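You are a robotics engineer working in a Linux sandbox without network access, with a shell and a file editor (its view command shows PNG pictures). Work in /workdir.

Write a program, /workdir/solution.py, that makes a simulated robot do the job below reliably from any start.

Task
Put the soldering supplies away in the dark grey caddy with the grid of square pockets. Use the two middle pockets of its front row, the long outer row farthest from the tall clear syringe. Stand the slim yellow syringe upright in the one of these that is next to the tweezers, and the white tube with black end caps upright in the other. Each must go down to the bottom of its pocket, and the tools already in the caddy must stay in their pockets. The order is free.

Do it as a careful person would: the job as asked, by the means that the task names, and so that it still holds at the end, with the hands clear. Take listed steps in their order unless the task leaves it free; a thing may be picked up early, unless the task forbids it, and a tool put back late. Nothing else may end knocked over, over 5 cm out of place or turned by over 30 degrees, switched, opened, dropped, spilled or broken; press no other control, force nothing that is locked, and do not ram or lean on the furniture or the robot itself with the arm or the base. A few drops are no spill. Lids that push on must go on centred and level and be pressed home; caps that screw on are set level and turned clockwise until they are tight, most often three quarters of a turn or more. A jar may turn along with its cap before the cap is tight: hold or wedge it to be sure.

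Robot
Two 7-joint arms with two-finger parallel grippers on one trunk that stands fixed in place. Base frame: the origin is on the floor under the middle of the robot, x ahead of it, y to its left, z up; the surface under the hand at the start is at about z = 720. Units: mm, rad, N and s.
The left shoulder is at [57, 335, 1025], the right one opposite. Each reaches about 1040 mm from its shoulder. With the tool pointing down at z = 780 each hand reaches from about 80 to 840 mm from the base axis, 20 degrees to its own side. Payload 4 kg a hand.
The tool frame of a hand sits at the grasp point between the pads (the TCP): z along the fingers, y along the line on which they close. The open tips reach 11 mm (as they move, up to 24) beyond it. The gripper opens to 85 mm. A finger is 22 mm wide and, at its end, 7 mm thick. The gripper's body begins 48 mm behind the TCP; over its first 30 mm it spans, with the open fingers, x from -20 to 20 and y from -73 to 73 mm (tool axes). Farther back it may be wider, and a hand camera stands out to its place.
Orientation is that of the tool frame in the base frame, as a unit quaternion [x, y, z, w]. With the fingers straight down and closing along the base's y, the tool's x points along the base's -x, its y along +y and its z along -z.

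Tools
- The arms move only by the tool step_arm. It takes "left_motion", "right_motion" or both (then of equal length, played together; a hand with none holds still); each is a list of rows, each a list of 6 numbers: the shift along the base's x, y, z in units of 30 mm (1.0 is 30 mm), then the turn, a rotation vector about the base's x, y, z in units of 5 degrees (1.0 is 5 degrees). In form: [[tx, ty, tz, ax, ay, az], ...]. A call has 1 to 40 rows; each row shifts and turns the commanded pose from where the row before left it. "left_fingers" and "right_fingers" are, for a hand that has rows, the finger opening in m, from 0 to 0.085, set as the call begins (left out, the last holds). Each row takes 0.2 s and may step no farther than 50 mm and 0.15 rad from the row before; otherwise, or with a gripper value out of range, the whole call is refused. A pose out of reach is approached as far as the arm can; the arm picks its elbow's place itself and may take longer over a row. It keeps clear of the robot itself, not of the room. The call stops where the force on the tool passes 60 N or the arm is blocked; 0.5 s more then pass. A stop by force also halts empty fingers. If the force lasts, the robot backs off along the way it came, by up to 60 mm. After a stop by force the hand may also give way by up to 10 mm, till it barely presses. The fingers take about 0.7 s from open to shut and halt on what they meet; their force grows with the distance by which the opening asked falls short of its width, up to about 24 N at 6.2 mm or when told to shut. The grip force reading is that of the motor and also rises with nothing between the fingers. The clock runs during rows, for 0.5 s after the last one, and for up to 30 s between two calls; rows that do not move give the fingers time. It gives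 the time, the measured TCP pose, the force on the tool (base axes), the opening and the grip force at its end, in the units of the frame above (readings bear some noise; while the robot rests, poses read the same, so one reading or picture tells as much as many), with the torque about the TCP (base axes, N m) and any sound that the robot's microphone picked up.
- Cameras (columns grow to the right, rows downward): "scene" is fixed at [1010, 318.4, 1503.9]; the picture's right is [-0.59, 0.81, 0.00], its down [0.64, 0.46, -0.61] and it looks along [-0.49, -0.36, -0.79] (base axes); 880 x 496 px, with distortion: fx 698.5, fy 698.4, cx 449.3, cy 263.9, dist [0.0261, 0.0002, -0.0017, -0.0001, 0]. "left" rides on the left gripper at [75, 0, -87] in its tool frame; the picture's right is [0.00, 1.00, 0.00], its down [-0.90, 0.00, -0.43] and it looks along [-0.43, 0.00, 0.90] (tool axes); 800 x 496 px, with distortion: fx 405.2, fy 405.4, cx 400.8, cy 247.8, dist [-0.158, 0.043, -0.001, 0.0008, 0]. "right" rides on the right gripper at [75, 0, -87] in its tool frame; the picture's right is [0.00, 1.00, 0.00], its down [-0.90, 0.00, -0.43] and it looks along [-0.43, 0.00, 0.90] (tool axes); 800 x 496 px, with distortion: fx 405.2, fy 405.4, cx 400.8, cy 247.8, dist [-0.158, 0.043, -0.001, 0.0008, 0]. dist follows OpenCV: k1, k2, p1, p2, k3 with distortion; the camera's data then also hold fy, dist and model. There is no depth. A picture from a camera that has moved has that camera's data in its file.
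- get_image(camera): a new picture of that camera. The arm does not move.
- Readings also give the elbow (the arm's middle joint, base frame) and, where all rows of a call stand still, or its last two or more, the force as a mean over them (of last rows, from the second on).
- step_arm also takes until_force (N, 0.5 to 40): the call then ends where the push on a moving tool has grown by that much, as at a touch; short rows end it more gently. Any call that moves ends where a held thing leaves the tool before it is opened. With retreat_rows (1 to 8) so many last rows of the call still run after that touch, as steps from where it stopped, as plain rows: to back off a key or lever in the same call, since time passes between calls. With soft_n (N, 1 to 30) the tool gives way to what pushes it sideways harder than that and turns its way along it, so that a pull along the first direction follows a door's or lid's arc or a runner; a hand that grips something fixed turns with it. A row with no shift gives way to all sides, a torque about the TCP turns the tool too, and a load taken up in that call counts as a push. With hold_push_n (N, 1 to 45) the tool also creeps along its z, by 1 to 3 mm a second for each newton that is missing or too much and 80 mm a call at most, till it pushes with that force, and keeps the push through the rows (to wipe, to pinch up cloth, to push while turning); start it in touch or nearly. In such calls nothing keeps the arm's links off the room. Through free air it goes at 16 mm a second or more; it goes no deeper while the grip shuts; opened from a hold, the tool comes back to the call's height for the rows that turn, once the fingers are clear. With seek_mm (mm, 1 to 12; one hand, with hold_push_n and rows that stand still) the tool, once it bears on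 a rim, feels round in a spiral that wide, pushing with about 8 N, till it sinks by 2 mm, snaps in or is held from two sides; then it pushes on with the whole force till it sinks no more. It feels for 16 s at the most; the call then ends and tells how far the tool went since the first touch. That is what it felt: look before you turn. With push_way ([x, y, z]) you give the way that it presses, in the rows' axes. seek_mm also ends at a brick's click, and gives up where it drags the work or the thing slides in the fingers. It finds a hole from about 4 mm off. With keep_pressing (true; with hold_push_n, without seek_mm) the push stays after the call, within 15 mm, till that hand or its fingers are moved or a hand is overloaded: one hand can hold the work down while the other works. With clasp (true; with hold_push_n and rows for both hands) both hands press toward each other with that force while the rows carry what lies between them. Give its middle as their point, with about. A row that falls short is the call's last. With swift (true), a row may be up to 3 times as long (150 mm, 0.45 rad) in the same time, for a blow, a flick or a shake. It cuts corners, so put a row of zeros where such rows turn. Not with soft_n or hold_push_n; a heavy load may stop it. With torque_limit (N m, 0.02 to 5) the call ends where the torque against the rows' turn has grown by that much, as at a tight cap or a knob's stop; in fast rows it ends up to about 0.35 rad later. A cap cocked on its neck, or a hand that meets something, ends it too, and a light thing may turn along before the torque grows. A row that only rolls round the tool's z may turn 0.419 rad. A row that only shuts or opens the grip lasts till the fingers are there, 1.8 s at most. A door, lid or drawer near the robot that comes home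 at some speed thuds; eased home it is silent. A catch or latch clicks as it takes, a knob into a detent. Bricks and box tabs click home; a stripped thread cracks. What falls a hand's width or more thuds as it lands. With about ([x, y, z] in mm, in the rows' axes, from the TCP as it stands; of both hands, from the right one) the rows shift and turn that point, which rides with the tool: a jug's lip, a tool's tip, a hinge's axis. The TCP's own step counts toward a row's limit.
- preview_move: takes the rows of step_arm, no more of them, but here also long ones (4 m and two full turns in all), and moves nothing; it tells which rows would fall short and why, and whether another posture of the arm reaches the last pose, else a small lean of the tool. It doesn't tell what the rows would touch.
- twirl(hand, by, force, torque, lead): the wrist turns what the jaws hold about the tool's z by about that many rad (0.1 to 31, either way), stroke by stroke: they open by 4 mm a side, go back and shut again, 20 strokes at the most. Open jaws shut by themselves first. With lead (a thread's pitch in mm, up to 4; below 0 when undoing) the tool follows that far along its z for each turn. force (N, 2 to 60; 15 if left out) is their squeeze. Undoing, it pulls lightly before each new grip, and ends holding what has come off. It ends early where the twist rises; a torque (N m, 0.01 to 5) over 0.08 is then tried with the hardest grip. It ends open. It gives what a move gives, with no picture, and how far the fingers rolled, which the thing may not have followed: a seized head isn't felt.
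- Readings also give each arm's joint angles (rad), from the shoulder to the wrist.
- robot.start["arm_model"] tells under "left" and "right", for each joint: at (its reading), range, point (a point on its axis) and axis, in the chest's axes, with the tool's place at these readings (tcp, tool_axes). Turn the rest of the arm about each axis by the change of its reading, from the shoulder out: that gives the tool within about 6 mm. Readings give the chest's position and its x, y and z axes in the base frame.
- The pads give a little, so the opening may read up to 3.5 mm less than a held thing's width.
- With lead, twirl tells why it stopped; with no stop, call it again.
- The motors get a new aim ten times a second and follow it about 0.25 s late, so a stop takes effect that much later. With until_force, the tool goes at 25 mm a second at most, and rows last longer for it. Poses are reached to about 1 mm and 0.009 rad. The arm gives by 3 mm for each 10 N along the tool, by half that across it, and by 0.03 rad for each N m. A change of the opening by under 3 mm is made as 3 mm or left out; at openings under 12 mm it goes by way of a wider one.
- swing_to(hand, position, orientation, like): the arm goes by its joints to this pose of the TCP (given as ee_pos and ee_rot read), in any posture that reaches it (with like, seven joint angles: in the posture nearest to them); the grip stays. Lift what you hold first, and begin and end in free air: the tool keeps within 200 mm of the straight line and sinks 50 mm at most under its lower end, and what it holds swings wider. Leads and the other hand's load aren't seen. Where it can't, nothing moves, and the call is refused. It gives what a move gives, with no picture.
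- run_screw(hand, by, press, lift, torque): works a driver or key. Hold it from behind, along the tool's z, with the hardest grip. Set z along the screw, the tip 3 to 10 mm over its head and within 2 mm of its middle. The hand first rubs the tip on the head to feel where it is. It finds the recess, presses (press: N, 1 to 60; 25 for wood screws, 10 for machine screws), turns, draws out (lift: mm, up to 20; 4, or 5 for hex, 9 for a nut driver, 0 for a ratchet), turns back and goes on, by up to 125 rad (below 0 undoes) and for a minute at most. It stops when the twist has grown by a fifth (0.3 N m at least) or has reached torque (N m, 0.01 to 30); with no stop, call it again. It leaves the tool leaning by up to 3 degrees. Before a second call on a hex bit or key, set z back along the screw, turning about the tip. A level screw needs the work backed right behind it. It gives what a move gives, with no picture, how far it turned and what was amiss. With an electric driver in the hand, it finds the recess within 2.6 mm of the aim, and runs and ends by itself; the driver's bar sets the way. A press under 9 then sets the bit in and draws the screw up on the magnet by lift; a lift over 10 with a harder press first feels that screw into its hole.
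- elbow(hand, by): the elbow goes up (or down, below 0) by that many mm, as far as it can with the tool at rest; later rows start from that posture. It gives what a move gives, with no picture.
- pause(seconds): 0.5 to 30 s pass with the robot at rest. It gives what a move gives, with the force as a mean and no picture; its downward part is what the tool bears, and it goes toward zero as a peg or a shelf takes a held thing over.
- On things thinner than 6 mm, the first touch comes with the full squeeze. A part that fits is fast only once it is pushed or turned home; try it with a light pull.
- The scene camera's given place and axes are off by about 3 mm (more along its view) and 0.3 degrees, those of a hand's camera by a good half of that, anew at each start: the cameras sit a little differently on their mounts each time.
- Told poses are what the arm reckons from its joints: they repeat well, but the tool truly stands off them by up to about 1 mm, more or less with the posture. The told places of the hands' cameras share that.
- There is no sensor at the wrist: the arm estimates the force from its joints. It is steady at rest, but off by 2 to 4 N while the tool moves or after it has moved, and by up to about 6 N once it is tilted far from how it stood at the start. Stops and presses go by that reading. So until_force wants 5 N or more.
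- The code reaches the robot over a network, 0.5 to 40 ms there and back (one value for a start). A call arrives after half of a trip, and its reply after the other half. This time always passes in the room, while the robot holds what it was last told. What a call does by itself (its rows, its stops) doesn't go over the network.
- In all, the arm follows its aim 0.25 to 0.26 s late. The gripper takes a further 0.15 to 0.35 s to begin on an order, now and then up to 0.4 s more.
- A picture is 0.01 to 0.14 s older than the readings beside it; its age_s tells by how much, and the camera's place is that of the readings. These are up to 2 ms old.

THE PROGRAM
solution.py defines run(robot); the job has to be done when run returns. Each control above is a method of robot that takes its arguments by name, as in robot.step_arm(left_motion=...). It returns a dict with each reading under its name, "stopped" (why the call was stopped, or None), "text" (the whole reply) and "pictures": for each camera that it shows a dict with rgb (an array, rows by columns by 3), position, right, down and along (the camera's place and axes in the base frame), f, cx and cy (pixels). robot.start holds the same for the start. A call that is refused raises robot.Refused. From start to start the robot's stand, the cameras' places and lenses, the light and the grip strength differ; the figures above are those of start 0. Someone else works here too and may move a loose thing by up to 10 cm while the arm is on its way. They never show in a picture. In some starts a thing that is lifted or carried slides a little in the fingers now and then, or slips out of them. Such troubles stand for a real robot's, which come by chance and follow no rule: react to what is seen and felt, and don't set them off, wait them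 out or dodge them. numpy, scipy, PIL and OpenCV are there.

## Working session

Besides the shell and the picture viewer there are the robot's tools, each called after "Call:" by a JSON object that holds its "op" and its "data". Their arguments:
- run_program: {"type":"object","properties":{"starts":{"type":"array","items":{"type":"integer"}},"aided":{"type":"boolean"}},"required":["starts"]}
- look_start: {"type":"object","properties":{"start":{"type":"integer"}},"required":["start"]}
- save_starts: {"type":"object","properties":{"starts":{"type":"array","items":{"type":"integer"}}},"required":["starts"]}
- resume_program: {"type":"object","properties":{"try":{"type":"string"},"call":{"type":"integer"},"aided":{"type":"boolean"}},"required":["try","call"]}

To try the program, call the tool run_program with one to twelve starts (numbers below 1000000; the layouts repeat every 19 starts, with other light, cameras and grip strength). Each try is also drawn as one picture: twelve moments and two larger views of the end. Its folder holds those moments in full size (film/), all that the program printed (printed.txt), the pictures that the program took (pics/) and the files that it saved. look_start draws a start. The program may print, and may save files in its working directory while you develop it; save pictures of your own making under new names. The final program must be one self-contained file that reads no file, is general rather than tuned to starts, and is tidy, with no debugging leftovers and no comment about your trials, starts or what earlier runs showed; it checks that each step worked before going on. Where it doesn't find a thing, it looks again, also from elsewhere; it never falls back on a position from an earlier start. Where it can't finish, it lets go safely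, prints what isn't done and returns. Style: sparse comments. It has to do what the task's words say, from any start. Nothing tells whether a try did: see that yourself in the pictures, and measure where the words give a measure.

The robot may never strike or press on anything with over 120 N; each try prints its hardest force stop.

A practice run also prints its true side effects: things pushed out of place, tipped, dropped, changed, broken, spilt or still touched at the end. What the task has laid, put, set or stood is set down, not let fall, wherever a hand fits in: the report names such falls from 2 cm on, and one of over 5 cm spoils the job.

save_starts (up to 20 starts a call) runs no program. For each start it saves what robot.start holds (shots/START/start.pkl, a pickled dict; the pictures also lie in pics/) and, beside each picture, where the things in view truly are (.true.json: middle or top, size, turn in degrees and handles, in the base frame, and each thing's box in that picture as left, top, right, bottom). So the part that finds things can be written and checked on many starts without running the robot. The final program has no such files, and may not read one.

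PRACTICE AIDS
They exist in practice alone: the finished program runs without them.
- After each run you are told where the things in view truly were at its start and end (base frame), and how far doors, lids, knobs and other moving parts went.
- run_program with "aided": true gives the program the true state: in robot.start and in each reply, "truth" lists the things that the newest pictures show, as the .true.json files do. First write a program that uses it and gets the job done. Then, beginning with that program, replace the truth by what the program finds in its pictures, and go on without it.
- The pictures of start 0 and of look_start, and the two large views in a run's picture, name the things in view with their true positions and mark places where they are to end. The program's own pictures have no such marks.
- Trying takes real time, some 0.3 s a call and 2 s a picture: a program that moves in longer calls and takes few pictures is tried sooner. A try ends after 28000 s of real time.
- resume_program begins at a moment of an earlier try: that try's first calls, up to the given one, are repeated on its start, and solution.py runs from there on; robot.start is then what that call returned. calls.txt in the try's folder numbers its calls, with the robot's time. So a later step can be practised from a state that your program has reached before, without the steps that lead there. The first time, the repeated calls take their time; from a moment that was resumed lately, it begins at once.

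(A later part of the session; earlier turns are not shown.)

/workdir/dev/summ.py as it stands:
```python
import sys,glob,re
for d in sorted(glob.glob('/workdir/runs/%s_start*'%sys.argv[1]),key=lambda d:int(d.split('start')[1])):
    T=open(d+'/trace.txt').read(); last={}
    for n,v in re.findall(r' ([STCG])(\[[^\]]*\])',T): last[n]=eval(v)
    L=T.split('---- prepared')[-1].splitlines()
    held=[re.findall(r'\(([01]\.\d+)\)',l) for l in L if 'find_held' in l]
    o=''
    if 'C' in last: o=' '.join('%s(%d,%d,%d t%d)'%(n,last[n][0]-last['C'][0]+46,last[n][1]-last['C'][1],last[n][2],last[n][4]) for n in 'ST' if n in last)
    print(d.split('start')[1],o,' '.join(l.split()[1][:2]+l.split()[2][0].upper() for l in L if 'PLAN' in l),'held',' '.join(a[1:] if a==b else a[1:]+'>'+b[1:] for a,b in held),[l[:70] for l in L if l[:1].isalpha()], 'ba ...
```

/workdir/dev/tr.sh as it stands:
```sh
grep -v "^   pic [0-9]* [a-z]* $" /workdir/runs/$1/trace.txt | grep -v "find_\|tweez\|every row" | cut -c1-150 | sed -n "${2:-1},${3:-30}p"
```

Call:
{"op": "run_program", "data": {"starts": [20,25,26,27,28,29,30,31,32,33,34,35], "aided": true}}

```text
start 20: the program ran to its end; ended at 91 s after 58 calls; force stops 0; side effects: none; picture: runs/017_start20/film.png
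truly, at the start (base frame, mm): flux syringe middle [610.0, 124.0, 727.0], turned 0.0 degrees; tweezer caddy first pocket top [724.0, 65.0, 724.0], turned -90.0 degrees; solder wire tube middle [721.0, -198.0, 733.0], turned 52.0 degrees; tweezer caddy second pocket top [724.0, 34.0, 724.0], turned -90.0 degrees; ceramic tweezers middle [731.0, 105.0, 790.0], turned -135.0 degrees; glass dispenser dish middle [835.0, -335.0, 841.0], slid to -0.0 (shut 0.0, open 6.0); solder wire middle [700.0, -387.0, 725.0]; glass dispenser pump cap middle [835.0, -335.0, 817.0], turned -110.0 degrees; glass alcohol dispenser middle [835.0, -335.0, 771.0], turned -110.0 degrees; straight tweezers middle [729.0, 134.0, 782.0], turned -135.0 degrees; straight tweezers middle [761.0, 136.0, 795.0], turned -136.0 degrees; straight tweezers middle [761.0, 74.0, 795.0], turned -136.0 degrees; steel pick middle [758.0, 101.0, 782.0], turned -135.0 degrees; coated tweezers middle [790.0, 134.0, 798.0], turned -136.0 degrees; tweezer caddy middle [770.0, 50.0, 770.0], turned -90.0 degrees; steel probe middle [790.0, 71.0, 789.0], turned -135.0 degrees
truly, at the end (base frame, mm): flux syringe middle [724.0, 68.0, 800.0], turned 91.0 degrees; tweezer caddy first pocket top [724.0, 65.0, 724.0], turned -90.0 degrees; solder wire tube middle [723.0, 34.0, 786.0], turned 73.0 degrees; tweezer caddy second pocket top [724.0, 34.0, 724.0], turned -90.0 degrees; ceramic tweezers middle [731.0, 105.0, 790.0], turned -136.0 degrees; straight tweezers middle [761.0, 74.0, 795.0], turned -136.0 degrees; straight tweezers middle [729.0, 134.0, 782.0], turned -135.0 degrees; steel pick middle [758.0, 101.0, 782.0], turned -135.0 degrees; straight tweezers middle [761.0, 136.0, 795.0], turned -136.0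 degrees; solder wire middle [740.0, -58.0, 778.0]; straight tweezers middle [789.0, 102.0, 794.0], turned -136.0 degrees; steel probe middle [790.0, 71.0, 789.0], turned -135.0 degrees; coated tweezers middle [790.0, 134.0, 798.0], turned -136.0 degrees; large syringe middle [826.0, 75.0, 837.0], turned -136.0 degrees; tweezer caddy middle [770.0, 50.0, 770.0], turned -90.0 degrees; coated tweezers middle [823.0, 133.0, 806.0], turned -135.0 degrees
truly, parts that move: glass dispenser dish slides from 0 (shut) to 6 (open) mm: -0 at the start, -0 to -0 on the way, -0 at the end; microscope boom turns from -4 (shut) to 18 (open) degrees: 0 at the start, 0 to 0 on the way, 0 at the end; elbow lock knob turns from 0 (shut) to 180 (open) degrees: 0 at the start, 0 to 0 on the way, 0 at the end; microscope elbow turns from -40 (shut) to 6 (open) degrees: 0 at the start, 0 to 0 on the way, 0 at the end

start 25: the program ran to its end; ended at 89 s after 58 calls; force stops 0; side effects: none; picture: runs/017_start25/film.png
truly, at the start (base frame, mm): flux syringe middle [660.0, 174.0, 727.0], turned 0.0 degrees; tweezer caddy first pocket top [774.0, 115.0, 724.0], turned -90.0 degrees; solder wire tube middle [771.0, -148.0, 733.0], turned 52.0 degrees; tweezer caddy second pocket top [774.0, 84.0, 724.0], turned -90.0 degrees; ceramic tweezers middle [781.0, 155.0, 790.0], turned -135.0 degrees; straight tweezers middle [779.0, 184.0, 782.0], turned -135.0 degrees; straight tweezers middle [811.0, 186.0, 795.0], turned -136.0 degrees; straight tweezers middle [811.0, 124.0, 795.0], turned -136.0 degrees; steel pick middle [808.0, 151.0, 782.0], turned -135.0 degrees; solder wire middle [750.0, -337.0, 725.0]; coated tweezers middle [840.0, 184.0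, 798.0], turned -136.0 degrees; straight tweezers middle [839.0, 152.0, 794.0], turned -136.0 degrees; video microscope middle [621.0, -634.0, 1011.0], slid to -0.0 (shut -20.0, open 20.0); glass dispenser dish middle [885.0, -285.0, 841.0], slid to -0.0 (shut 0.0, open 6.0); steel probe middle [840.0, 121.0, 789.0], turned -135.0 degrees; coated tweezers middle [873.0, 183.0, 806.0], turned -135.0 degrees
truly, at the end (base frame, mm): flux syringe middle [774.0, 119.0, 800.0], turned 91.0 degrees; tweezer caddy first pocket top [774.0, 115.0, 724.0], turned -90.0 degrees; solder wire tube middle [774.0, 85.0, 786.0], turned 75.0 degrees; tweezer caddy second pocket top [774.0, 84.0, 724.0], turned -90.0 degrees; ceramic tweezers middle [781.0, 155.0, 790.0], turned -136.0 degrees; straight tweezers middle [811.0, 124.0, 795.0], turned -136.0 degrees; straight tweezers middle [779.0, 184.0, 782.0], turned -135.0 degrees; steel pick middle [808.0, 151.0, 782.0], turned -135.0 degrees; straight tweezers middle [811.0, 186.0, 795.0], turned -136.0 degrees; solder wire middle [788.0, -6.0, 779.0]; straight tweezers middle [839.0, 152.0, 794.0], turned -136.0 degrees; steel probe middle [840.0, 121.0, 789.0], turned -135.0 degrees; coated tweezers middle [840.0, 184.0, 798.0], turned -136.0 degrees; large syringe middle [876.0, 125.0, 837.0], turned -136.0 degrees; tweezer caddy middle [820.0, 100.0, 770.0], turned -90.0 degrees; coated tweezers middle [873.0, 183.0, 806.0], turned -135.0 degrees
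truly, parts that move: video microscope slides from -20 (shut) to 20 (open) mm: -0 at the start, -0 to -0 on the way, -0 at the end; glass dispenser dish slides from 0 (shut) to 6 (open) mm: -0 at the start, -0 to -0 on the way, -0 at the end; elbow lock knob turns from 0 (shut) to 180 (open) degrees: 0 at the start, 0 to 0 on the way, 0 at the end; microscope elbow turns from -40 (shut) to 6 (open) degrees: 0 at the start, 0 to 0 on the way, 0 at the end; microscope boom turns from -4 (shut) to 18 (open) degrees: 0 at the start, 0 to 0 on the way, 0 at the end

start 26: the program ran to its end; ended at 101 s after 66 calls; force stops 0; side effects: none; picture: runs/017_start26/film.png
truly, at the start (base frame, mm): flux syringe middle [610.0, 124.0, 727.0], turned 0.0 degrees; tweezer caddy first pocket top [724.0, 65.0, 724.0], turned -90.0 degrees; solder wire tube middle [721.0, -198.0, 733.0], turned 52.0 degrees; tweezer caddy second pocket top [724.0, 34.0, 724.0], turned -90.0 degrees; ceramic tweezers middle [731.0, 105.0, 790.0], turned -135.0 degrees; straight tweezers middle [729.0, 134.0, 782.0], turned -135.0 degrees; straight tweezers middle [761.0, 136.0, 795.0], turned -136.0 degrees; straight tweezers middle [761.0, 74.0, 795.0], turned -136.0 degrees; steel pick middle [758.0, 101.0, 782.0], turned -135.0 degrees; coated tweezers middle [790.0, 134.0, 798.0], turned -136.0 degrees; straight tweezers middle [789.0, 102.0, 794.0], turned -136.0 degrees; glass dispenser dish middle [835.0, -335.0, 841.0], slid to -0.0 (shut 0.0, open 6.0); solder wire middle [700.0, -387.0, 725.0]; lint-free wipe middle [806.0, 301.0, 791.0], its own corners [[750.0, 366.0, 791.0], [754.0, 231.0, 791.0], [862.0, 235.0, 791.0], [858.0, 370.0, 791.0]],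 100% lying open; coated tweezers middle [823.0, 133.0, 806.0], turned -135.0 degrees; glass dispenser pump cap middle [835.0, -335.0, 817.0], turned -110.0 degrees
truly, at the end (base frame, mm): flux syringe middle [725.0, 66.0, 800.0], turned -171.0 degrees; tweezer caddy first pocket top [724.0, 65.0, 724.0], turned -90.0 degrees; solder wire tube middle [723.0, 35.0, 786.0], turned 75.0 degrees; tweezer caddy second pocket top [724.0, 34.0, 724.0], turned -90.0 degrees; ceramic tweezers middle [731.0, 105.0, 790.0], turned -136.0 degrees; straight tweezers middle [761.0, 74.0, 795.0], turned -136.0 degrees; straight tweezers middle [729.0, 134.0, 782.0], turned -135.0 degrees; solder wire middle [710.0, -70.0, 772.0]; steel pick middle [758.0, 101.0, 782.0], turned -135.0 degrees; straight tweezers middle [761.0, 136.0, 795.0], turned -136.0 degrees; straight tweezers middle [789.0, 102.0, 794.0], turned -136.0 degrees; steel probe middle [790.0, 71.0, 789.0], turned -135.0 degrees; coated tweezers middle [790.0, 134.0, 798.0], turned -136.0 degrees; large syringe middle [826.0, 75.0, 837.0], turned -136.0 degrees; tweezer caddy middle [770.0, 50.0, 770.0], turned -90.0 degrees; coated tweezers middle [823.0, 133.0, 806.0], turned -135.0 degrees
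truly, parts that move: glass dispenser dish slides from 0 (shut) to 6 (open) mm: -0 at the start, -0 to -0 on the way, -0 at the end; elbow lock knob turns from 0 (shut) to 180 (open) degrees: 0 at the start, 0 to 0 on the way, 0 at the end; microscope elbow turns from -40 (shut) to 6 (open) degrees: 0 at the start, 0 to 0 on the way, 0 at the end; microscope boom turns from -4 (shut) to 18 (open) degrees: 0 at the start, 0 to 0 on the way, 0 at the end

start 27: the program ran to its end; ended at 89 s after 58 calls; force stops 0; side effects: none; picture: runs/017_start27/film.png
truly, at the start (base frame, mm): flux syringe middle [660.0, 124.0, 727.0], turned 0.0 degrees; solder wire tube middle [771.0, -198.0, 733.0], turned 52.0 degrees; ceramic tweezers middle [781.0, 105.0, 790.0], turned -135.0 degrees; straight tweezers middle [779.0, 134.0, 782.0], turned -135.0 degrees; straight tweezers middle [811.0, 136.0, 795.0], turned -136.0 degrees; lint-free wipe middle [856.0, 301.0, 791.0], its own corners [[800.0, 366.0, 791.0], [804.0, 231.0, 791.0], [912.0, 235.0, 791.0], [908.0, 370.0, 791.0]], 100% lying open; sealed wipe pack middle [854.0, 303.0, 774.0], turned -90.0 degrees; coated tweezers middle [840.0, 134.0, 798.0], turned -136.0 degrees; steel pick middle [808.0, 101.0, 782.0], turned -135.0 degrees; straight tweezers middle [811.0, 74.0, 795.0], turned -136.0 degrees; straight tweezers middle [839.0, 102.0, 794.0], turned -136.0 degrees; sealed wipe pack middle [854.0, 304.0, 741.0], turned -90.0 degrees; coated tweezers middle [873.0, 133.0, 806.0], turned -135.0 degrees; wipe tray middle [854.0, 304.0, 741.0], turned -90.0 degrees; steel probe middle [840.0, 71.0, 789.0], turned -135.0 degrees; large syringe middle [876.0, 75.0, 837.0],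 turned -136.0 degrees
truly, at the end (base frame, mm): flux syringe middle [773.0, 68.0, 800.0], turned 91.0 degrees; tweezer caddy first pocket top [774.0, 65.0, 724.0], turned -90.0 degrees; solder wire tube middle [773.0, 35.0, 786.0], turned 72.0 degrees; tweezer caddy second pocket top [774.0, 34.0, 724.0], turned -90.0 degrees; ceramic tweezers middle [781.0, 105.0, 790.0], turned -136.0 degrees; straight tweezers middle [811.0, 74.0, 795.0], turned -136.0 degrees; straight tweezers middle [779.0, 134.0, 782.0], turned -135.0 degrees; steel pick middle [808.0, 101.0, 782.0], turned -135.0 degrees; straight tweezers middle [811.0, 136.0, 795.0], turned -136.0 degrees; solder wire middle [789.0, -57.0, 778.0]; straight tweezers middle [839.0, 102.0, 794.0], turned -136.0 degrees; steel probe middle [840.0, 71.0, 789.0], turned -135.0 degrees; coated tweezers middle [840.0, 134.0, 798.0], turned -136.0 degrees; large syringe middle [876.0, 75.0, 837.0], turned -136.0 degrees; tweezer caddy middle [820.0, 50.0, 770.0], turned -90.0 degrees; coated tweezers middle [873.0, 133.0, 806.0], turned -135.0 degrees
truly, parts that move: glass dispenser dish slides from 0 (shut) to 6 (open) mm: -0 at the start, -0 to -0 on the way, -0 at the end; elbow lock knob turns from 0 (shut) to 180 (open) degrees: 0 at the start, 0 to 0 on the way, 0 at the end; microscope elbow turns from -40 (shut) to 6 (open) degrees: 0 at the start, 0 to 0 on the way, 0 at the end; microscope boom turns from -4 (shut) to 18 (open) degrees: 0 at the start, 0 to 0 on the way, 0 at the end

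start 28: the program ran to its end; ended at 94 s after 60 calls; force stops 0; side effects: none; picture: runs/017_start28/film.png
truly, at the start (base frame, mm): flux syringe middle [660.0, 174.0, 727.0], turned 0.0 degrees; tweezer caddy first pocket top [774.0, 115.0, 724.0], turned -90.0 degrees; solder wire tube middle [771.0, -148.0, 733.0], turned 52.0 degrees; ceramic tweezers middle [781.0, 155.0, 790.0], turned -135.0 degrees; solder wire middle [750.0, -337.0, 725.0]; glass dispenser dish middle [885.0, -285.0, 841.0], slid to -0.0 (shut 0.0, open 6.0); glass dispenser pump cap middle [885.0, -285.0, 817.0], turned -110.0 degrees; straight tweezers middle [779.0, 184.0, 782.0], turned -135.0 degrees; straight tweezers middle [811.0, 186.0, 795.0], turned -136.0 degrees; glass alcohol dispenser middle [885.0, -285.0, 771.0], turned -110.0 degrees; lint-free wipe middle [856.0, 351.0, 791.0], its own corners [[800.0, 416.0, 791.0], [804.0, 281.0, 791.0], [912.0, 285.0, 791.0], [908.0, 420.0, 791.0]], 100% lying open; steel pick middle [808.0, 151.0, 782.0], turned -135.0 degrees; coated tweezers middle [840.0, 184.0, 798.0], turned -136.0 degrees; straight tweezers middle [811.0, 124.0, 795.0], turned -136.0 degrees; sealed wipe pack middle [854.0, 353.0, 774.0], turned -90.0 degrees
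truly, at the end (base frame, mm): flux syringe middle [774.0, 118.0, 800.0], turned 91.0 degrees; tweezer caddy first pocket top [774.0, 115.0, 724.0], turned -90.0 degrees; solder wire tube middle [773.0, 84.0, 786.0], turned 75.0 degrees; tweezer caddy second pocket top [774.0, 84.0, 724.0], turned -90.0 degrees; ceramic tweezers middle [781.0, 155.0, 790.0], turned -136.0 degrees; straight tweezers middle [811.0, 124.0, 795.0], turned -136.0 degrees; straight tweezers middle [779.0, 184.0, 782.0], turned -135.0 degrees; steel pick middle [808.0, 151.0, 782.0], turned -135.0 degrees; straight tweezers middle [811.0, 186.0, 795.0], turned -136.0 degrees; solder wire middle [787.0, -6.0, 778.0]; straight tweezers middle [839.0, 152.0, 794.0], turned -136.0 degrees; steel probe middle [840.0, 121.0, 789.0], turned -135.0 degrees; coated tweezers middle [840.0, 184.0, 798.0], turned -136.0 degrees; large syringe middle [876.0, 125.0, 837.0], turned -136.0 degrees; tweezer caddy middle [820.0, 100.0, 770.0], turned -90.0 degrees; coated tweezers middle [873.0, 183.0, 806.0], turned -135.0 degrees
truly, parts that move: glass dispenser dish slides from 0 (shut) to 6 (open) mm: -0 at the start, -0 to -0 on the way, -0 at the end; elbow lock knob turns from 0 (shut) to 180 (open) degrees: 0 at the start, 0 to 0 on the way, 0 at the end; microscope elbow turns from -40 (shut) to 6 (open) degrees: 0 at the start, 0 to 0 on the way, 0 at the end; microscope boom turns from -4 (shut) to 18 (open) degrees: 0 at the start, 0 to 0 on the way, 0 at the end

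start 29: the program ran to its end; ended at 90 s after 58 calls; force stops 0; side effects: none; picture: runs/017_start29/film.png
truly, at the start (base frame, mm): flux syringe middle [610.0, 124.0, 727.0], turned 0.0 degrees; tweezer caddy first pocket top [724.0, 65.0, 724.0], turned -90.0 degrees; solder wire tube middle [721.0, -198.0, 733.0], turned 52.0 degrees; tweezer caddy second pocket top [724.0, 34.0, 724.0], turned -90.0 degrees; ceramic tweezers middle [731.0, 105.0, 790.0], turned -135.0 degrees; straight tweezers middle [729.0, 134.0, 782.0], turned -135.0 degrees; lint-free wipe middle [806.0, 301.0, 791.0], its own corners [[750.0, 366.0, 791.0], [754.0, 231.0, 791.0], [862.0, 235.0, 791.0], [858.0, 370.0, 791.0]], 100% lying open; sealed wipe pack middle [804.0, 303.0, 774.0], turned -90.0 degrees; straight tweezers middle [761.0, 136.0, 795.0], turned -136.0 degrees; sealed wipe pack middle [804.0, 304.0, 741.0], turned -90.0 degrees; coated tweezers middle [790.0, 134.0, 798.0], turned -136.0 degrees; wipe tray middle [804.0, 304.0, 741.0], turned -90.0 degrees; steel pick middle [758.0, 101.0, 782.0], turned -135.0 degrees; straight tweezers middle [761.0, 74.0, 795.0], turned -136.0 degrees; straight tweezers middle [789.0, 102.0, 794.0], turned -136.0 degrees; coated tweezers middle [823.0, 133.0, 806.0], turned -135.0 degrees
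truly, at the end (base frame, mm): flux syringe middle [722.0, 67.0, 800.0], turned 86.0 degrees; tweezer caddy first pocket top [724.0, 65.0, 724.0], turned -90.0 degrees; solder wire tube middle [723.0, 35.0, 786.0], turned 75.0 degrees; tweezer caddy second pocket top [724.0, 34.0, 724.0], turned -90.0 degrees; ceramic tweezers middle [731.0, 105.0, 790.0], turned -136.0 degrees; straight tweezers middle [761.0, 74.0, 795.0], turned -136.0 degrees; straight tweezers middle [729.0, 134.0, 782.0], turned -135.0 degrees; steel pick middle [758.0, 101.0, 782.0], turned -135.0 degrees; straight tweezers middle [761.0, 136.0, 795.0], turned -136.0 degrees; solder wire middle [739.0, -57.0, 779.0]; straight tweezers middle [789.0, 102.0, 794.0], turned -136.0 degrees; steel probe middle [790.0, 71.0, 789.0], turned -135.0 degrees; coated tweezers middle [790.0, 134.0, 798.0], turned -136.0 degrees; large syringe middle [826.0, 75.0, 837.0], turned -136.0 degrees; tweezer caddy middle [770.0, 50.0, 770.0], turned -90.0 degrees; coated tweezers middle [823.0, 133.0, 806.0], turned -135.0 degrees
truly, parts that move: glass dispenser dish slides from 0 (shut) to 6 (open) mm: -0 at the start, -0 to -0 on the way, -0 at the end; elbow lock knob turns from 0 (shut) to 180 (open) degrees: 0 at the start, 0 to 0 on the way, 0 at the end; microscope elbow turns from -40 (shut) to 6 (open) degrees: 0 at the start, 0 to 0 on the way, 0 at the end; microscope boom turns from -4 (shut) to 18 (open) degrees: 0 at the start, 0 to 0 on the way, 0 at the end

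start 30: the program ran to its end; ended at 93 s after 58 calls; force stops 0; side effects: none; picture: runs/017_start30/film.png
truly, at the start (base frame, mm): flux syringe middle [660.0, 124.0, 727.0], turned 0.0 degrees; solder wire tube middle [771.0, -198.0, 733.0], turned 52.0 degrees; tweezer caddy second pocket top [774.0, 34.0, 724.0], turned -90.0 degrees; ceramic tweezers middle [781.0, 105.0, 790.0], turned -135.0 degrees; straight tweezers middle [779.0, 134.0, 782.0], turned -135.0 degrees; straight tweezers middle [811.0, 136.0, 795.0], turned -136.0 degrees; lint-free wipe middle [856.0, 301.0, 791.0], its own corners [[800.0, 366.0, 791.0], [804.0, 231.0, 791.0], [912.0, 235.0, 791.0], [908.0, 370.0, 791.0]], 100% lying open; sealed wipe pack middle [854.0, 303.0, 774.0], turned -90.0 degrees; coated tweezers middle [840.0, 134.0, 798.0], turned -136.0 degrees; steel pick middle [808.0, 101.0, 782.0], turned -135.0 degrees; sealed wipe pack middle [854.0, 304.0, 741.0], turned -90.0 degrees; wipe tray middle [854.0, 304.0, 741.0], turned -90.0 degrees; straight tweezers middle [811.0, 74.0, 795.0], turned -136.0 degrees; straight tweezers middle [839.0, 102.0, 794.0], turned -136.0 degrees; steel probe middle [840.0, 71.0, 789.0], turned -135.0 degrees; large syringe middle [876.0, 75.0, 837.0], turned -136.0 degrees
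truly, at the end (base frame, mm): flux syringe middle [773.0, 69.0, 800.0], turned 90.0 degrees; tweezer caddy first pocket top [774.0, 65.0, 724.0], turned -90.0 degrees; solder wire tube middle [774.0, 34.0, 786.0], turned 74.0 degrees; tweezer caddy second pocket top [774.0, 34.0, 724.0], turned -90.0 degrees; ceramic tweezers middle [781.0, 105.0, 790.0], turned -136.0 degrees; straight tweezers middle [811.0, 74.0, 795.0], turned -136.0 degrees; straight tweezers middle [779.0, 134.0, 782.0], turned -135.0 degrees; steel pick middle [808.0, 101.0, 782.0], turned -135.0 degrees; straight tweezers middle [811.0, 136.0, 795.0], turned -136.0 degrees; solder wire middle [783.0, -62.0, 778.0]; straight tweezers middle [839.0, 102.0, 794.0], turned -136.0 degrees; steel probe middle [840.0, 71.0, 789.0], turned -135.0 degrees; coated tweezers middle [840.0, 134.0, 798.0], turned -136.0 degrees; large syringe middle [876.0, 75.0, 837.0], turned -136.0 degrees; tweezer caddy middle [820.0, 50.0, 770.0], turned -90.0 degrees; coated tweezers middle [873.0, 133.0, 806.0], turned -135.0 degrees
truly, parts that move: glass dispenser dish slides from 0 (shut) to 6 (open) mm: -0 at the start, -0 to -0 on the way, -0 at the end; elbow lock knob turns from 0 (shut) to 180 (open) degrees: 0 at the start, 0 to 0 on the way, 0 at the end; microscope elbow turns from -40 (shut) to 6 (open) degrees: 0 at the start, 0 to 0 on the way, 0 at the end

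start 31: the program ran to its end; ended at 187 s after 109 calls; force stops 0; side effects: none; picture: runs/017_start31/film.png
truly, at the start (base frame, mm): flux syringe middle [660.0, 174.0, 727.0], turned 0.0 degrees; tweezer caddy first pocket top [774.0, 115.0, 724.0], turned -90.0 degrees; solder wire tube middle [771.0, -148.0, 733.0], turned 52.0 degrees; tweezer caddy second pocket top [774.0, 84.0, 724.0], turned -90.0 degrees; ceramic tweezers middle [781.0, 155.0, 790.0], turned -135.0 degrees; solder wire middle [750.0, -337.0, 725.0]; glass dispenser dish middle [885.0, -285.0, 841.0], slid to -0.0 (shut 0.0, open 6.0); straight tweezers middle [779.0, 184.0, 782.0], turned -135.0 degrees; glass dispenser pump cap middle [885.0, -285.0, 817.0], turned -110.0 degrees; straight tweezers middle [811.0, 186.0, 795.0], turned -136.0 degrees; straight tweezers middle [811.0, 124.0, 795.0], turned -136.0 degrees; glass alcohol dispenser middle [885.0, -285.0, 771.0], turned -110.0 degrees; steel pick middle [808.0, 151.0, 782.0], turned -135.0 degrees
truly, at the end (base frame, mm): flux syringe middle [773.0, 118.0, 800.0], turned 96.0 degrees; tweezer caddy first pocket top [774.0, 116.0, 724.0], turned -90.0 degrees; solder wire tube middle [773.0, 85.0, 786.0], turned 75.0 degrees; tweezer caddy second pocket top [774.0, 85.0, 724.0], turned -90.0 degrees; ceramic tweezers middle [781.0, 155.0, 790.0], turned -136.0 degrees; straight tweezers middle [811.0, 124.0, 795.0], turned -136.0 degrees; straight tweezers middle [779.0, 184.0, 782.0], turned -135.0 degrees; steel pick middle [808.0, 151.0, 782.0], turned -135.0 degrees; solder wire middle [761.0, -19.0, 772.0]; straight tweezers middle [811.0, 186.0, 795.0], turned -136.0 degrees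; straight tweezers middle [839.0, 152.0, 794.0], turned -136.0 degrees; steel probe middle [840.0, 121.0, 789.0], turned -135.0 degrees; coated tweezers middle [840.0, 184.0, 798.0], turned -136.0 degrees; large syringe middle [876.0, 125.0, 837.0], turned -136.0 degrees; tweezer caddy middle [820.0, 100.0, 770.0], turned -90.0 degrees; coated tweezers middle [872.0, 184.0, 806.0], turned -135.0 degrees
truly, parts that move: glass dispenser dish slides from 0 (shut) to 6 (open) mm: -0 at the start, -0 to -0 on the way, -0 at the end; elbow lock knob turns from 0 (shut) to 180 (open) degrees: 0 at the start, 0 to 0 on the way, 0 at the end; microscope elbow turns from -40 (shut) to 6 (open) degrees: 0 at the start, 0 to 0 on the way, 0 at the end
yellow syringe: stopped in row 4 (right hand): the held thing left the tool; the commanded pose is now the mea

start 32: the program ran to its end; ended at 90 s after 58 calls; force stops 0; side effects: none; picture: runs/017_start32/film.png
truly, at the start (base frame, mm): flux syringe middle [610.0, 124.0, 727.0], turned 0.0 degrees; tweezer caddy first pocket top [724.0, 65.0, 724.0], turned -90.0 degrees; solder wire tube middle [721.0, -198.0, 733.0], turned 52.0 degrees; tweezer caddy second pocket top [724.0, 34.0, 724.0], turned -90.0 degrees; ceramic tweezers middle [731.0, 105.0, 790.0], turned -135.0 degrees; straight tweezers middle [729.0, 134.0, 782.0], turned -135.0 degrees; straight tweezers middle [761.0, 136.0, 795.0], turned -136.0 degrees; lint-free wipe middle [806.0, 301.0, 791.0], its own corners [[750.0, 366.0, 791.0], [754.0, 231.0, 791.0], [862.0, 235.0, 791.0], [858.0, 370.0, 791.0]], 100% lying open; coated tweezers middle [790.0, 134.0, 798.0], turned -136.0 degrees; steel pick middle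 [758.0, 101.0, 782.0], turned -135.0 degrees; sealed wipe pack middle [804.0, 303.0, 774.0], turned -90.0 degrees; straight tweezers middle [761.0, 74.0, 795.0], turned -136.0 degrees; straight tweezers middle [789.0, 102.0, 794.0], turned -136.0 degrees; coated tweezers middle [823.0, 133.0, 806.0], turned -135.0 degrees; sealed wipe pack middle [804.0, 304.0, 741.0], turned -90.0 degrees; wipe tray middle [804.0, 304.0, 741.0], turned -90.0 degrees
truly, at the end (base frame, mm): flux syringe middle [722.0, 68.0, 800.0], turned 100.0 degrees; tweezer caddy first pocket top [724.0, 65.0, 724.0], turned -90.0 degrees; solder wire tube middle [723.0, 34.0, 786.0], turned 75.0 degrees; tweezer caddy second pocket top [724.0, 34.0, 724.0], turned -90.0 degrees; ceramic tweezers middle [731.0, 105.0, 790.0], turned -136.0 degrees; straight tweezers middle [761.0, 74.0, 795.0], turned -136.0 degrees; straight tweezers middle [729.0, 134.0, 782.0], turned -135.0 degrees; steel pick middle [758.0, 101.0, 782.0], turned -135.0 degrees; straight tweezers middle [761.0, 136.0, 795.0], turned -136.0 degrees; solder wire middle [740.0, -57.0, 779.0]; straight tweezers middle [789.0, 102.0, 794.0], turned -136.0 degrees; steel probe middle [790.0, 71.0, 789.0], turned -135.0 degrees; coated tweezers middle [790.0, 134.0, 798.0], turned -136.0 degrees; large syringe middle [826.0, 75.0, 837.0], turned -136.0 degrees; tweezer caddy middle [770.0, 50.0, 770.0], turned -90.0 degrees; coated tweezers middle [823.0, 133.0, 806.0], turned -135.0 degrees
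truly, parts that move: glass dispenser dish slides from 0 (shut) to 6 (open) mm: -0 at the start, -0 to -0 on the way, -0 at the end; elbow lock knob turns from 0 (shut) to 180 (open) degrees: 0 at the start, 0 to 0 on the way, 0 at the end; microscope boom turns from -4 (shut) to 18 (open) degrees: 0 at the start, 0 to 0 on the way, 0 at the end

start 33: the program ran to its end; ended at 93 s after 58 calls; force stops 0; side effects: none; picture: runs/017_start33/film.png
truly, at the start (base frame, mm): flux syringe middle [660.0, 124.0, 727.0], turned 0.0 degrees; tweezer caddy first pocket top [774.0, 65.0, 724.0], turned -90.0 degrees; solder wire tube middle [771.0, -198.0, 733.0], turned 52.0 degrees; tweezer caddy second pocket top [774.0, 34.0, 724.0], turned -90.0 degrees; ceramic tweezers middle [781.0, 105.0, 790.0], turned -135.0 degrees; straight tweezers middle [779.0, 134.0, 782.0], turned -135.0 degrees; straight tweezers middle [811.0, 136.0, 795.0], turned -136.0 degrees; straight tweezers middle [811.0, 74.0, 795.0], turned -136.0 degrees; steel pick middle [808.0, 101.0, 782.0], turned -135.0 degrees; coated tweezers middle [840.0, 134.0, 798.0], turned -136.0 degrees; solder wire middle [750.0, -387.0, 725.0]; straight tweezers middle [839.0, 102.0, 794.0], turned -136.0 degrees; steel probe middle [840.0, 71.0, 789.0], turned -135.0 degrees; coated tweezers middle [873.0, 134.0, 806.0], turned -135.0 degrees; glass dispenser dish middle [885.0, -335.0, 841.0], slid to -0.0 (shut 0.0, open 6.0); lint-free wipe middle [856.0, 301.0, 791.0], its own corners [[800.0, 367.0, 791.0], [804.0, 232.0, 791.0], [912.0, 235.0, 791.0], [908.0, 370.0, 791.0]], 100% lying open
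truly, at the end (base frame, mm): flux syringe middle [773.0, 67.0, 800.0], turned 89.0 degrees; tweezer caddy first pocket top [774.0, 65.0, 724.0], turned -90.0 degrees; solder wire tube middle [774.0, 35.0, 786.0], turned 75.0 degrees; tweezer caddy second pocket top [774.0, 34.0, 724.0], turned -90.0 degrees; ceramic tweezers middle [781.0, 105.0, 790.0], turned -136.0 degrees; straight tweezers middle [811.0, 74.0, 795.0], turned -136.0 degrees; straight tweezers middle [779.0, 134.0, 782.0], turned -135.0 degrees; steel pick middle [808.0, 101.0, 782.0], turned -135.0 degrees; straight tweezers middle [811.0, 136.0, 795.0], turned -136.0 degrees; solder wire middle [789.0, -57.0, 778.0]; straight tweezers middle [839.0, 102.0, 794.0], turned -136.0 degrees; steel probe middle [840.0, 71.0, 789.0], turned -135.0 degrees; coated tweezers middle [840.0, 134.0, 798.0], turned -136.0 degrees; large syringe middle [876.0, 75.0, 837.0], turned -136.0 degrees; tweezer caddy middle [820.0, 50.0, 770.0], turned -90.0 degrees; coated tweezers middle [872.0, 134.0, 806.0], turned -135.0 degrees
truly, parts that move: glass dispenser dish slides from 0 (shut) to 6 (open) mm: -0 at the start, -0 to -0 on the way, -0 at the end; elbow lock knob turns from 0 (shut) to 180 (open) degrees: 0 at the start, 0 to 0 on the way, 0 at the end; microscope elbow turns from -40 (shut) to 6 (open) degrees: 0 at the start, 0 to 0 on the way, 0 at the end

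start 34: the program ran to its end; ended at 89 s after 58 calls; force stops 0; side effects: none; picture: runs/017_start34/film.png
truly, at the start (base frame, mm): flux syringe middle [610.0, 124.0, 727.0], turned 0.0 degrees; tweezer caddy first pocket top [724.0, 65.0, 724.0], turned -90.0 degrees; solder wire tube middle [721.0, -198.0, 733.0], turned 52.0 degrees; ceramic tweezers middle [731.0, 105.0, 790.0], turned -135.0 degrees; straight tweezers middle [729.0, 134.0, 782.0], turned -135.0 degrees; straight tweezers middle [761.0, 136.0, 795.0], turned -136.0 degrees; steel pick middle [758.0, 101.0, 782.0], turned -135.0 degrees; straight tweezers middle [761.0, 74.0, 795.0], turned -136.0 degrees; coated tweezers middle [790.0, 134.0, 798.0], turned -136.0 degrees; straight tweezers middle [789.0, 102.0, 794.0], turned -136.0 degrees; lint-free wipe middle [806.0, 301.0, 791.0], its own corners [[750.0, 366.0, 791.0], [754.0, 231.0, 791.0], [862.0, 235.0, 791.0], [858.0, 370.0, 791.0]], 100% lying open; coated tweezers middle [823.0, 133.0, 806.0], turned -135.0 degrees; sealed wipe pack middle [804.0, 303.0, 774.0], turned -90.0 degrees; steel probe middle [790.0, 71.0, 789.0], turned -135.0 degrees; large syringe middle [826.0, 75.0, 837.0], turned -136.0 degrees; glass dispenser dish middle [835.0, -335.0, 841.0], slid to -0.0 (shut 0.0, open 6.0)
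truly, at the end (base frame, mm): flux syringe middle [723.0, 68.0, 800.0], turned 90.0 degrees; tweezer caddy first pocket top [724.0, 65.0, 724.0], turned -90.0 degrees; solder wire tube middle [723.0, 34.0, 786.0], turned 75.0 degrees; tweezer caddy second pocket top [724.0, 34.0, 724.0], turned -90.0 degrees; ceramic tweezers middle [731.0, 105.0, 790.0], turned -136.0 degrees; straight tweezers middle [761.0, 74.0, 795.0], turned -136.0 degrees; straight tweezers middle [729.0, 134.0, 782.0], turned -135.0 degrees; steel pick middle [758.0, 101.0, 782.0], turned -135.0 degrees; straight tweezers middle [761.0, 136.0, 795.0], turned -136.0 degrees; solder wire middle [741.0, -56.0, 779.0]; straight tweezers middle [789.0, 102.0, 794.0], turned -136.0 degrees; steel probe middle [790.0, 71.0, 789.0], turned -135.0 degrees; coated tweezers middle [790.0, 134.0, 798.0], turned -136.0 degrees; large syringe middle [826.0, 75.0, 837.0], turned -136.0 degrees; tweezer caddy middle [770.0, 50.0, 770.0], turned -90.0 degrees; coated tweezers middle [823.0, 133.0, 806.0], turned -135.0 degrees
truly, parts that move: glass dispenser dish slides from 0 (shut) to 6 (open) mm: -0 at the start, -0 to -0 on the way, -0 at the end; elbow lock knob turns from 0 (shut) to 180 (open) degrees: 0 at the start, 0 to 0 on the way, 0 at the end; microscope elbow turns from -40 (shut) to 6 (open) degrees: 0 at the start, 0 to 0 on the way, 0 at the end; microscope boom turns from -4 (shut) to 18 (open) degrees: 0 at the start, 0 to 0 on the way, 0 at the end

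start 35: the program ran to its end; ended at 92 s after 58 calls; force stops 0; side effects: none; picture: runs/017_start35/film.png
truly, at the start (base frame, mm): flux syringe middle [660.0, 124.0, 727.0], turned 0.0 degrees; solder wire tube middle [771.0, -198.0, 733.0], turned 52.0 degrees; ceramic tweezers middle [781.0, 105.0, 790.0], turned -135.0 degrees; solder wire middle [750.0, -387.0, 725.0]; straight tweezers middle [779.0, 134.0, 782.0], turned -135.0 degrees; straight tweezers middle [811.0, 136.0, 795.0], turned -136.0 degrees; glass dispenser dish middle [885.0, -335.0, 841.0], slid to -0.0 (shut 0.0, open 6.0); steel pick middle [808.0, 101.0, 782.0], turned -135.0 degrees; glass dispenser pump cap middle [885.0, -335.0, 817.0], turned -110.0 degrees; straight tweezers middle [811.0, 74.0, 795.0], turned -136.0 degrees; coated tweezers middle [840.0, 134.0, 798.0], turned -136.0 degrees; lint-free wipe middle [856.0, 301.0, 791.0], its own corners [[800.0, 367.0, 791.0], [804.0, 232.0, 791.0], [912.0, 235.0, 791.0], [908.0, 370.0, 791.0]], 100% lying open; sealed wipe pack middle [854.0, 303.0, 774.0], turned -90.0 degrees
truly, at the end (base frame, mm): flux syringe middle [773.0, 68.0, 800.0], turned 90.0 degrees; tweezer caddy first pocket top [774.0, 66.0, 724.0], turned -90.0 degrees; solder wire tube middle [774.0, 33.0, 786.0], turned 76.0 degrees; tweezer caddy second pocket top [774.0, 35.0, 724.0], turned -90.0 degrees; ceramic tweezers middle [781.0, 105.0, 790.0], turned -136.0 degrees; straight tweezers middle [811.0, 74.0, 795.0], turned -136.0 degrees; straight tweezers middle [779.0, 134.0, 782.0], turned -135.0 degrees; steel pick middle [808.0, 101.0, 782.0], turned -135.0 degrees; straight tweezers middle [811.0, 136.0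, 795.0], turned -136.0 degrees; solder wire middle [797.0, -57.0, 779.0]; straight tweezers middle [839.0, 102.0, 794.0], turned -136.0 degrees; steel probe middle [840.0, 71.0, 789.0], turned -135.0 degrees; coated tweezers middle [840.0, 134.0, 798.0], turned -136.0 degrees; large syringe middle [876.0, 75.0, 837.0], turned -136.0 degrees; tweezer caddy middle [820.0, 50.0, 770.0], turned -90.0 degrees; coated tweezers middle [872.0, 134.0, 806.0], turned -135.0 degrees
truly, parts that move: glass dispenser dish slides from 0 (shut) to 6 (open) mm: -0 at the start, -0 to -0 on the way, -0 at the end; elbow lock knob turns from 0 (shut) to 180 (open) degrees: 0 at the start, 0 to 0 on the way, 0 at the end; microscope elbow turns from -40 (shut) to 6 (open) degrees: 0 at the start, 0 to 0 on the way, 0 at the end; microscope boom turns from -4 (shut) to 18 (open) degrees: 0 at the start, 0 to 0 on the way, 0 at the end
```

```bash
cd /workdir && python3 dev/summ.py 017
```

```text
20  stR shR stR held .95 .97 .99 .89 .97 .96 [] badprev 0
25 S(0,19,800 t0) T(0,-15,786 t180) stR shR stR held .96 .95 .95 .99 .92 .95 [] badprev 0
26 S(1,16,800 t0) T(-1,-15,786 t180) stR stR shR stR held .0 .97 .97 .96 .95 .96 [] badprev 0
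27 S(-1,18,800 t0) T(-1,-15,786 t180) stR shR stR held .97 .96 .98 .96 .96 .97 [] badprev 0
28 S(0,18,800 t0) T(-1,-16,786 t180) stR shR stR held .94 .96 .95 .94 .92 .98 [] badprev 0
29 S(-2,17,800 t0) T(-1,-15,786 t180) stR shR stR held .0 .84>.98 .99 .96 .92 .94 [] badprev 0
30 S(-1,19,800 t0) T(0,-16,786 t180) stR shR stR held .95 .95 .98 .98 .61>.93 .94 [] badprev 0
31 S(-1,18,800 t0) T(-1,-15,786 t180) stR puL puL shR stR shR stR held .97 .94 .98 .88 .73>.98 .75>.97 ['yellow syringe: stopped in row 4 (right hand): the held thing left the'] badprev 0
32 S(-2,18,800 t0) T(-1,-16,786 t180) stR shR stR held .94 .98 .95 .97 .96 .95 [] badprev 0
33 S(-1,17,800 t0) T(0,-15,786 t180) stR shR stR held .97 .96 .98 .98 .92 .93 [] badprev 0
34 S(-1,18,800 t0) T(-1,-16,786 t180) stR shR stR held .95 .99 .99 .98 .95 .96 [] badprev 0
35 S(-1,18,800 t0) T(0,-17,786 t180) stR shR stR held .98 .96 .92 .98 .91 .92 [] badprev 0
```

```bash
cd /workdir && sh dev/tr.sh 017_start31 9 200 | grep "PLAN\|\[[0-9-]*, [0-9-]*, [0-9]*, [0-9-]*, [0-9]*\]\|:" | cut -c1-190 | head -16; grep "S\[" runs/017_start20/trace.txt | head -2 | cut -c1-150;  grep "S\[" runs/017_start26/trace.txt | head -2 | cut -c1-150
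```

```text
   PLAN push left [715. 245. 747.] 0 4 0 0 -> [715. 155. 747.] 0 1.5
37.9 l n31 [714.2, 155.5, 746.5] h-0 p4 w0.0 f[-1, 2, 0]  S[729, 68, 727, 13, 90] 
   PLAN push left [714. 160. 747.] 0 4 0 0 -> [713.  70. 747.] 0 1.5
66.6 l n32 [712.7, 69.8, 746.3] h0 p4 w0.0 f[-2, 2, 0]  S[735, -16, 727, 17, 90] 
   PLAN shift right [741. -27. 747.] -88 -30 86 36.0 -> [665. -47. 747.] -100 5.0
87.4 r n2 [738.4, -28.1, 748.4] h-87 p-30 w13.6 f[0, -2, -1]  S[737, -15, 727, 3, 90] 
88.3 r n2 [738.4, -27.8, 776.1] h-88 p-30 w13.6 f[-1, -2, -2]  S[738, -14, 755, 2, 90] 
90.0 r n4 [663.5, -47.8, 774.1] h-100 p-30 w0.0 f[0, -2, -3] stopped in row 4 (right hand): the held thing left the tool; the commanded pose is now th
yellow syringe: stopped in row 4 (right hand): the held thing left the tool; the commanded pose is now the measured one
   PLAN stand right [659. -64. 745.] -101 -45 106.0 36.0 -> [765. 117. 816.] 0 1.1
115.0 r n2 [656.8, -65.3, 774.6] h-101 p-45 w13.6 f[0, -2, -2]  S[663, -33, 755, -11, 90] 
119.9 r n22 [668.8, 118.0, 915.5] h-0 p46 w13.6 f[2, 2, -1]  S[688, 117, 881, 90, 1] 
   pic 18 right  S[688, 117, 881, 93, 1]
122.0 r n4 [754.8, 117.7, 916.2] h-0 p46 w13.6 f[2, 3, 0]  S[774, 117, 881, 96, 1] 
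129.1 r n33 [755.3, 120.0, 834.8] h-0 p45 w13.6 f[2, 2, 1] TOUCH S[774, 119, 800, 96, 0] 
130.4 r n2 [754.1, 119.2, 834.7] h-0 p45 w21.6 f[3, 2, 0]  S[773, 118, 800, 96, 0] 
19.0 r n2 [608.2, 93.8, 746.0] h-90 p-45 w13.6 f[-1, -2, 0]  S[609, 124, 727, -1, 90] 
20.0 r n2 [607.9, 93.5, 774.6] h-90 p-45 w13.6 f[-1, -2, 1]  S[608, 124, 755, -1, 90] 
12.7 r n4 [612.3, 90.9, 779.5] h-90 p-45 w36.0 f[1, -1, 0]  S[631, 72, 727, -176, 90] 
30.5 r n2 [630.3, 39.6, 746.1] h-86 p-45 w13.5 f[2, 1, -1]  S[628, 72, 727, -177, 90] 
```

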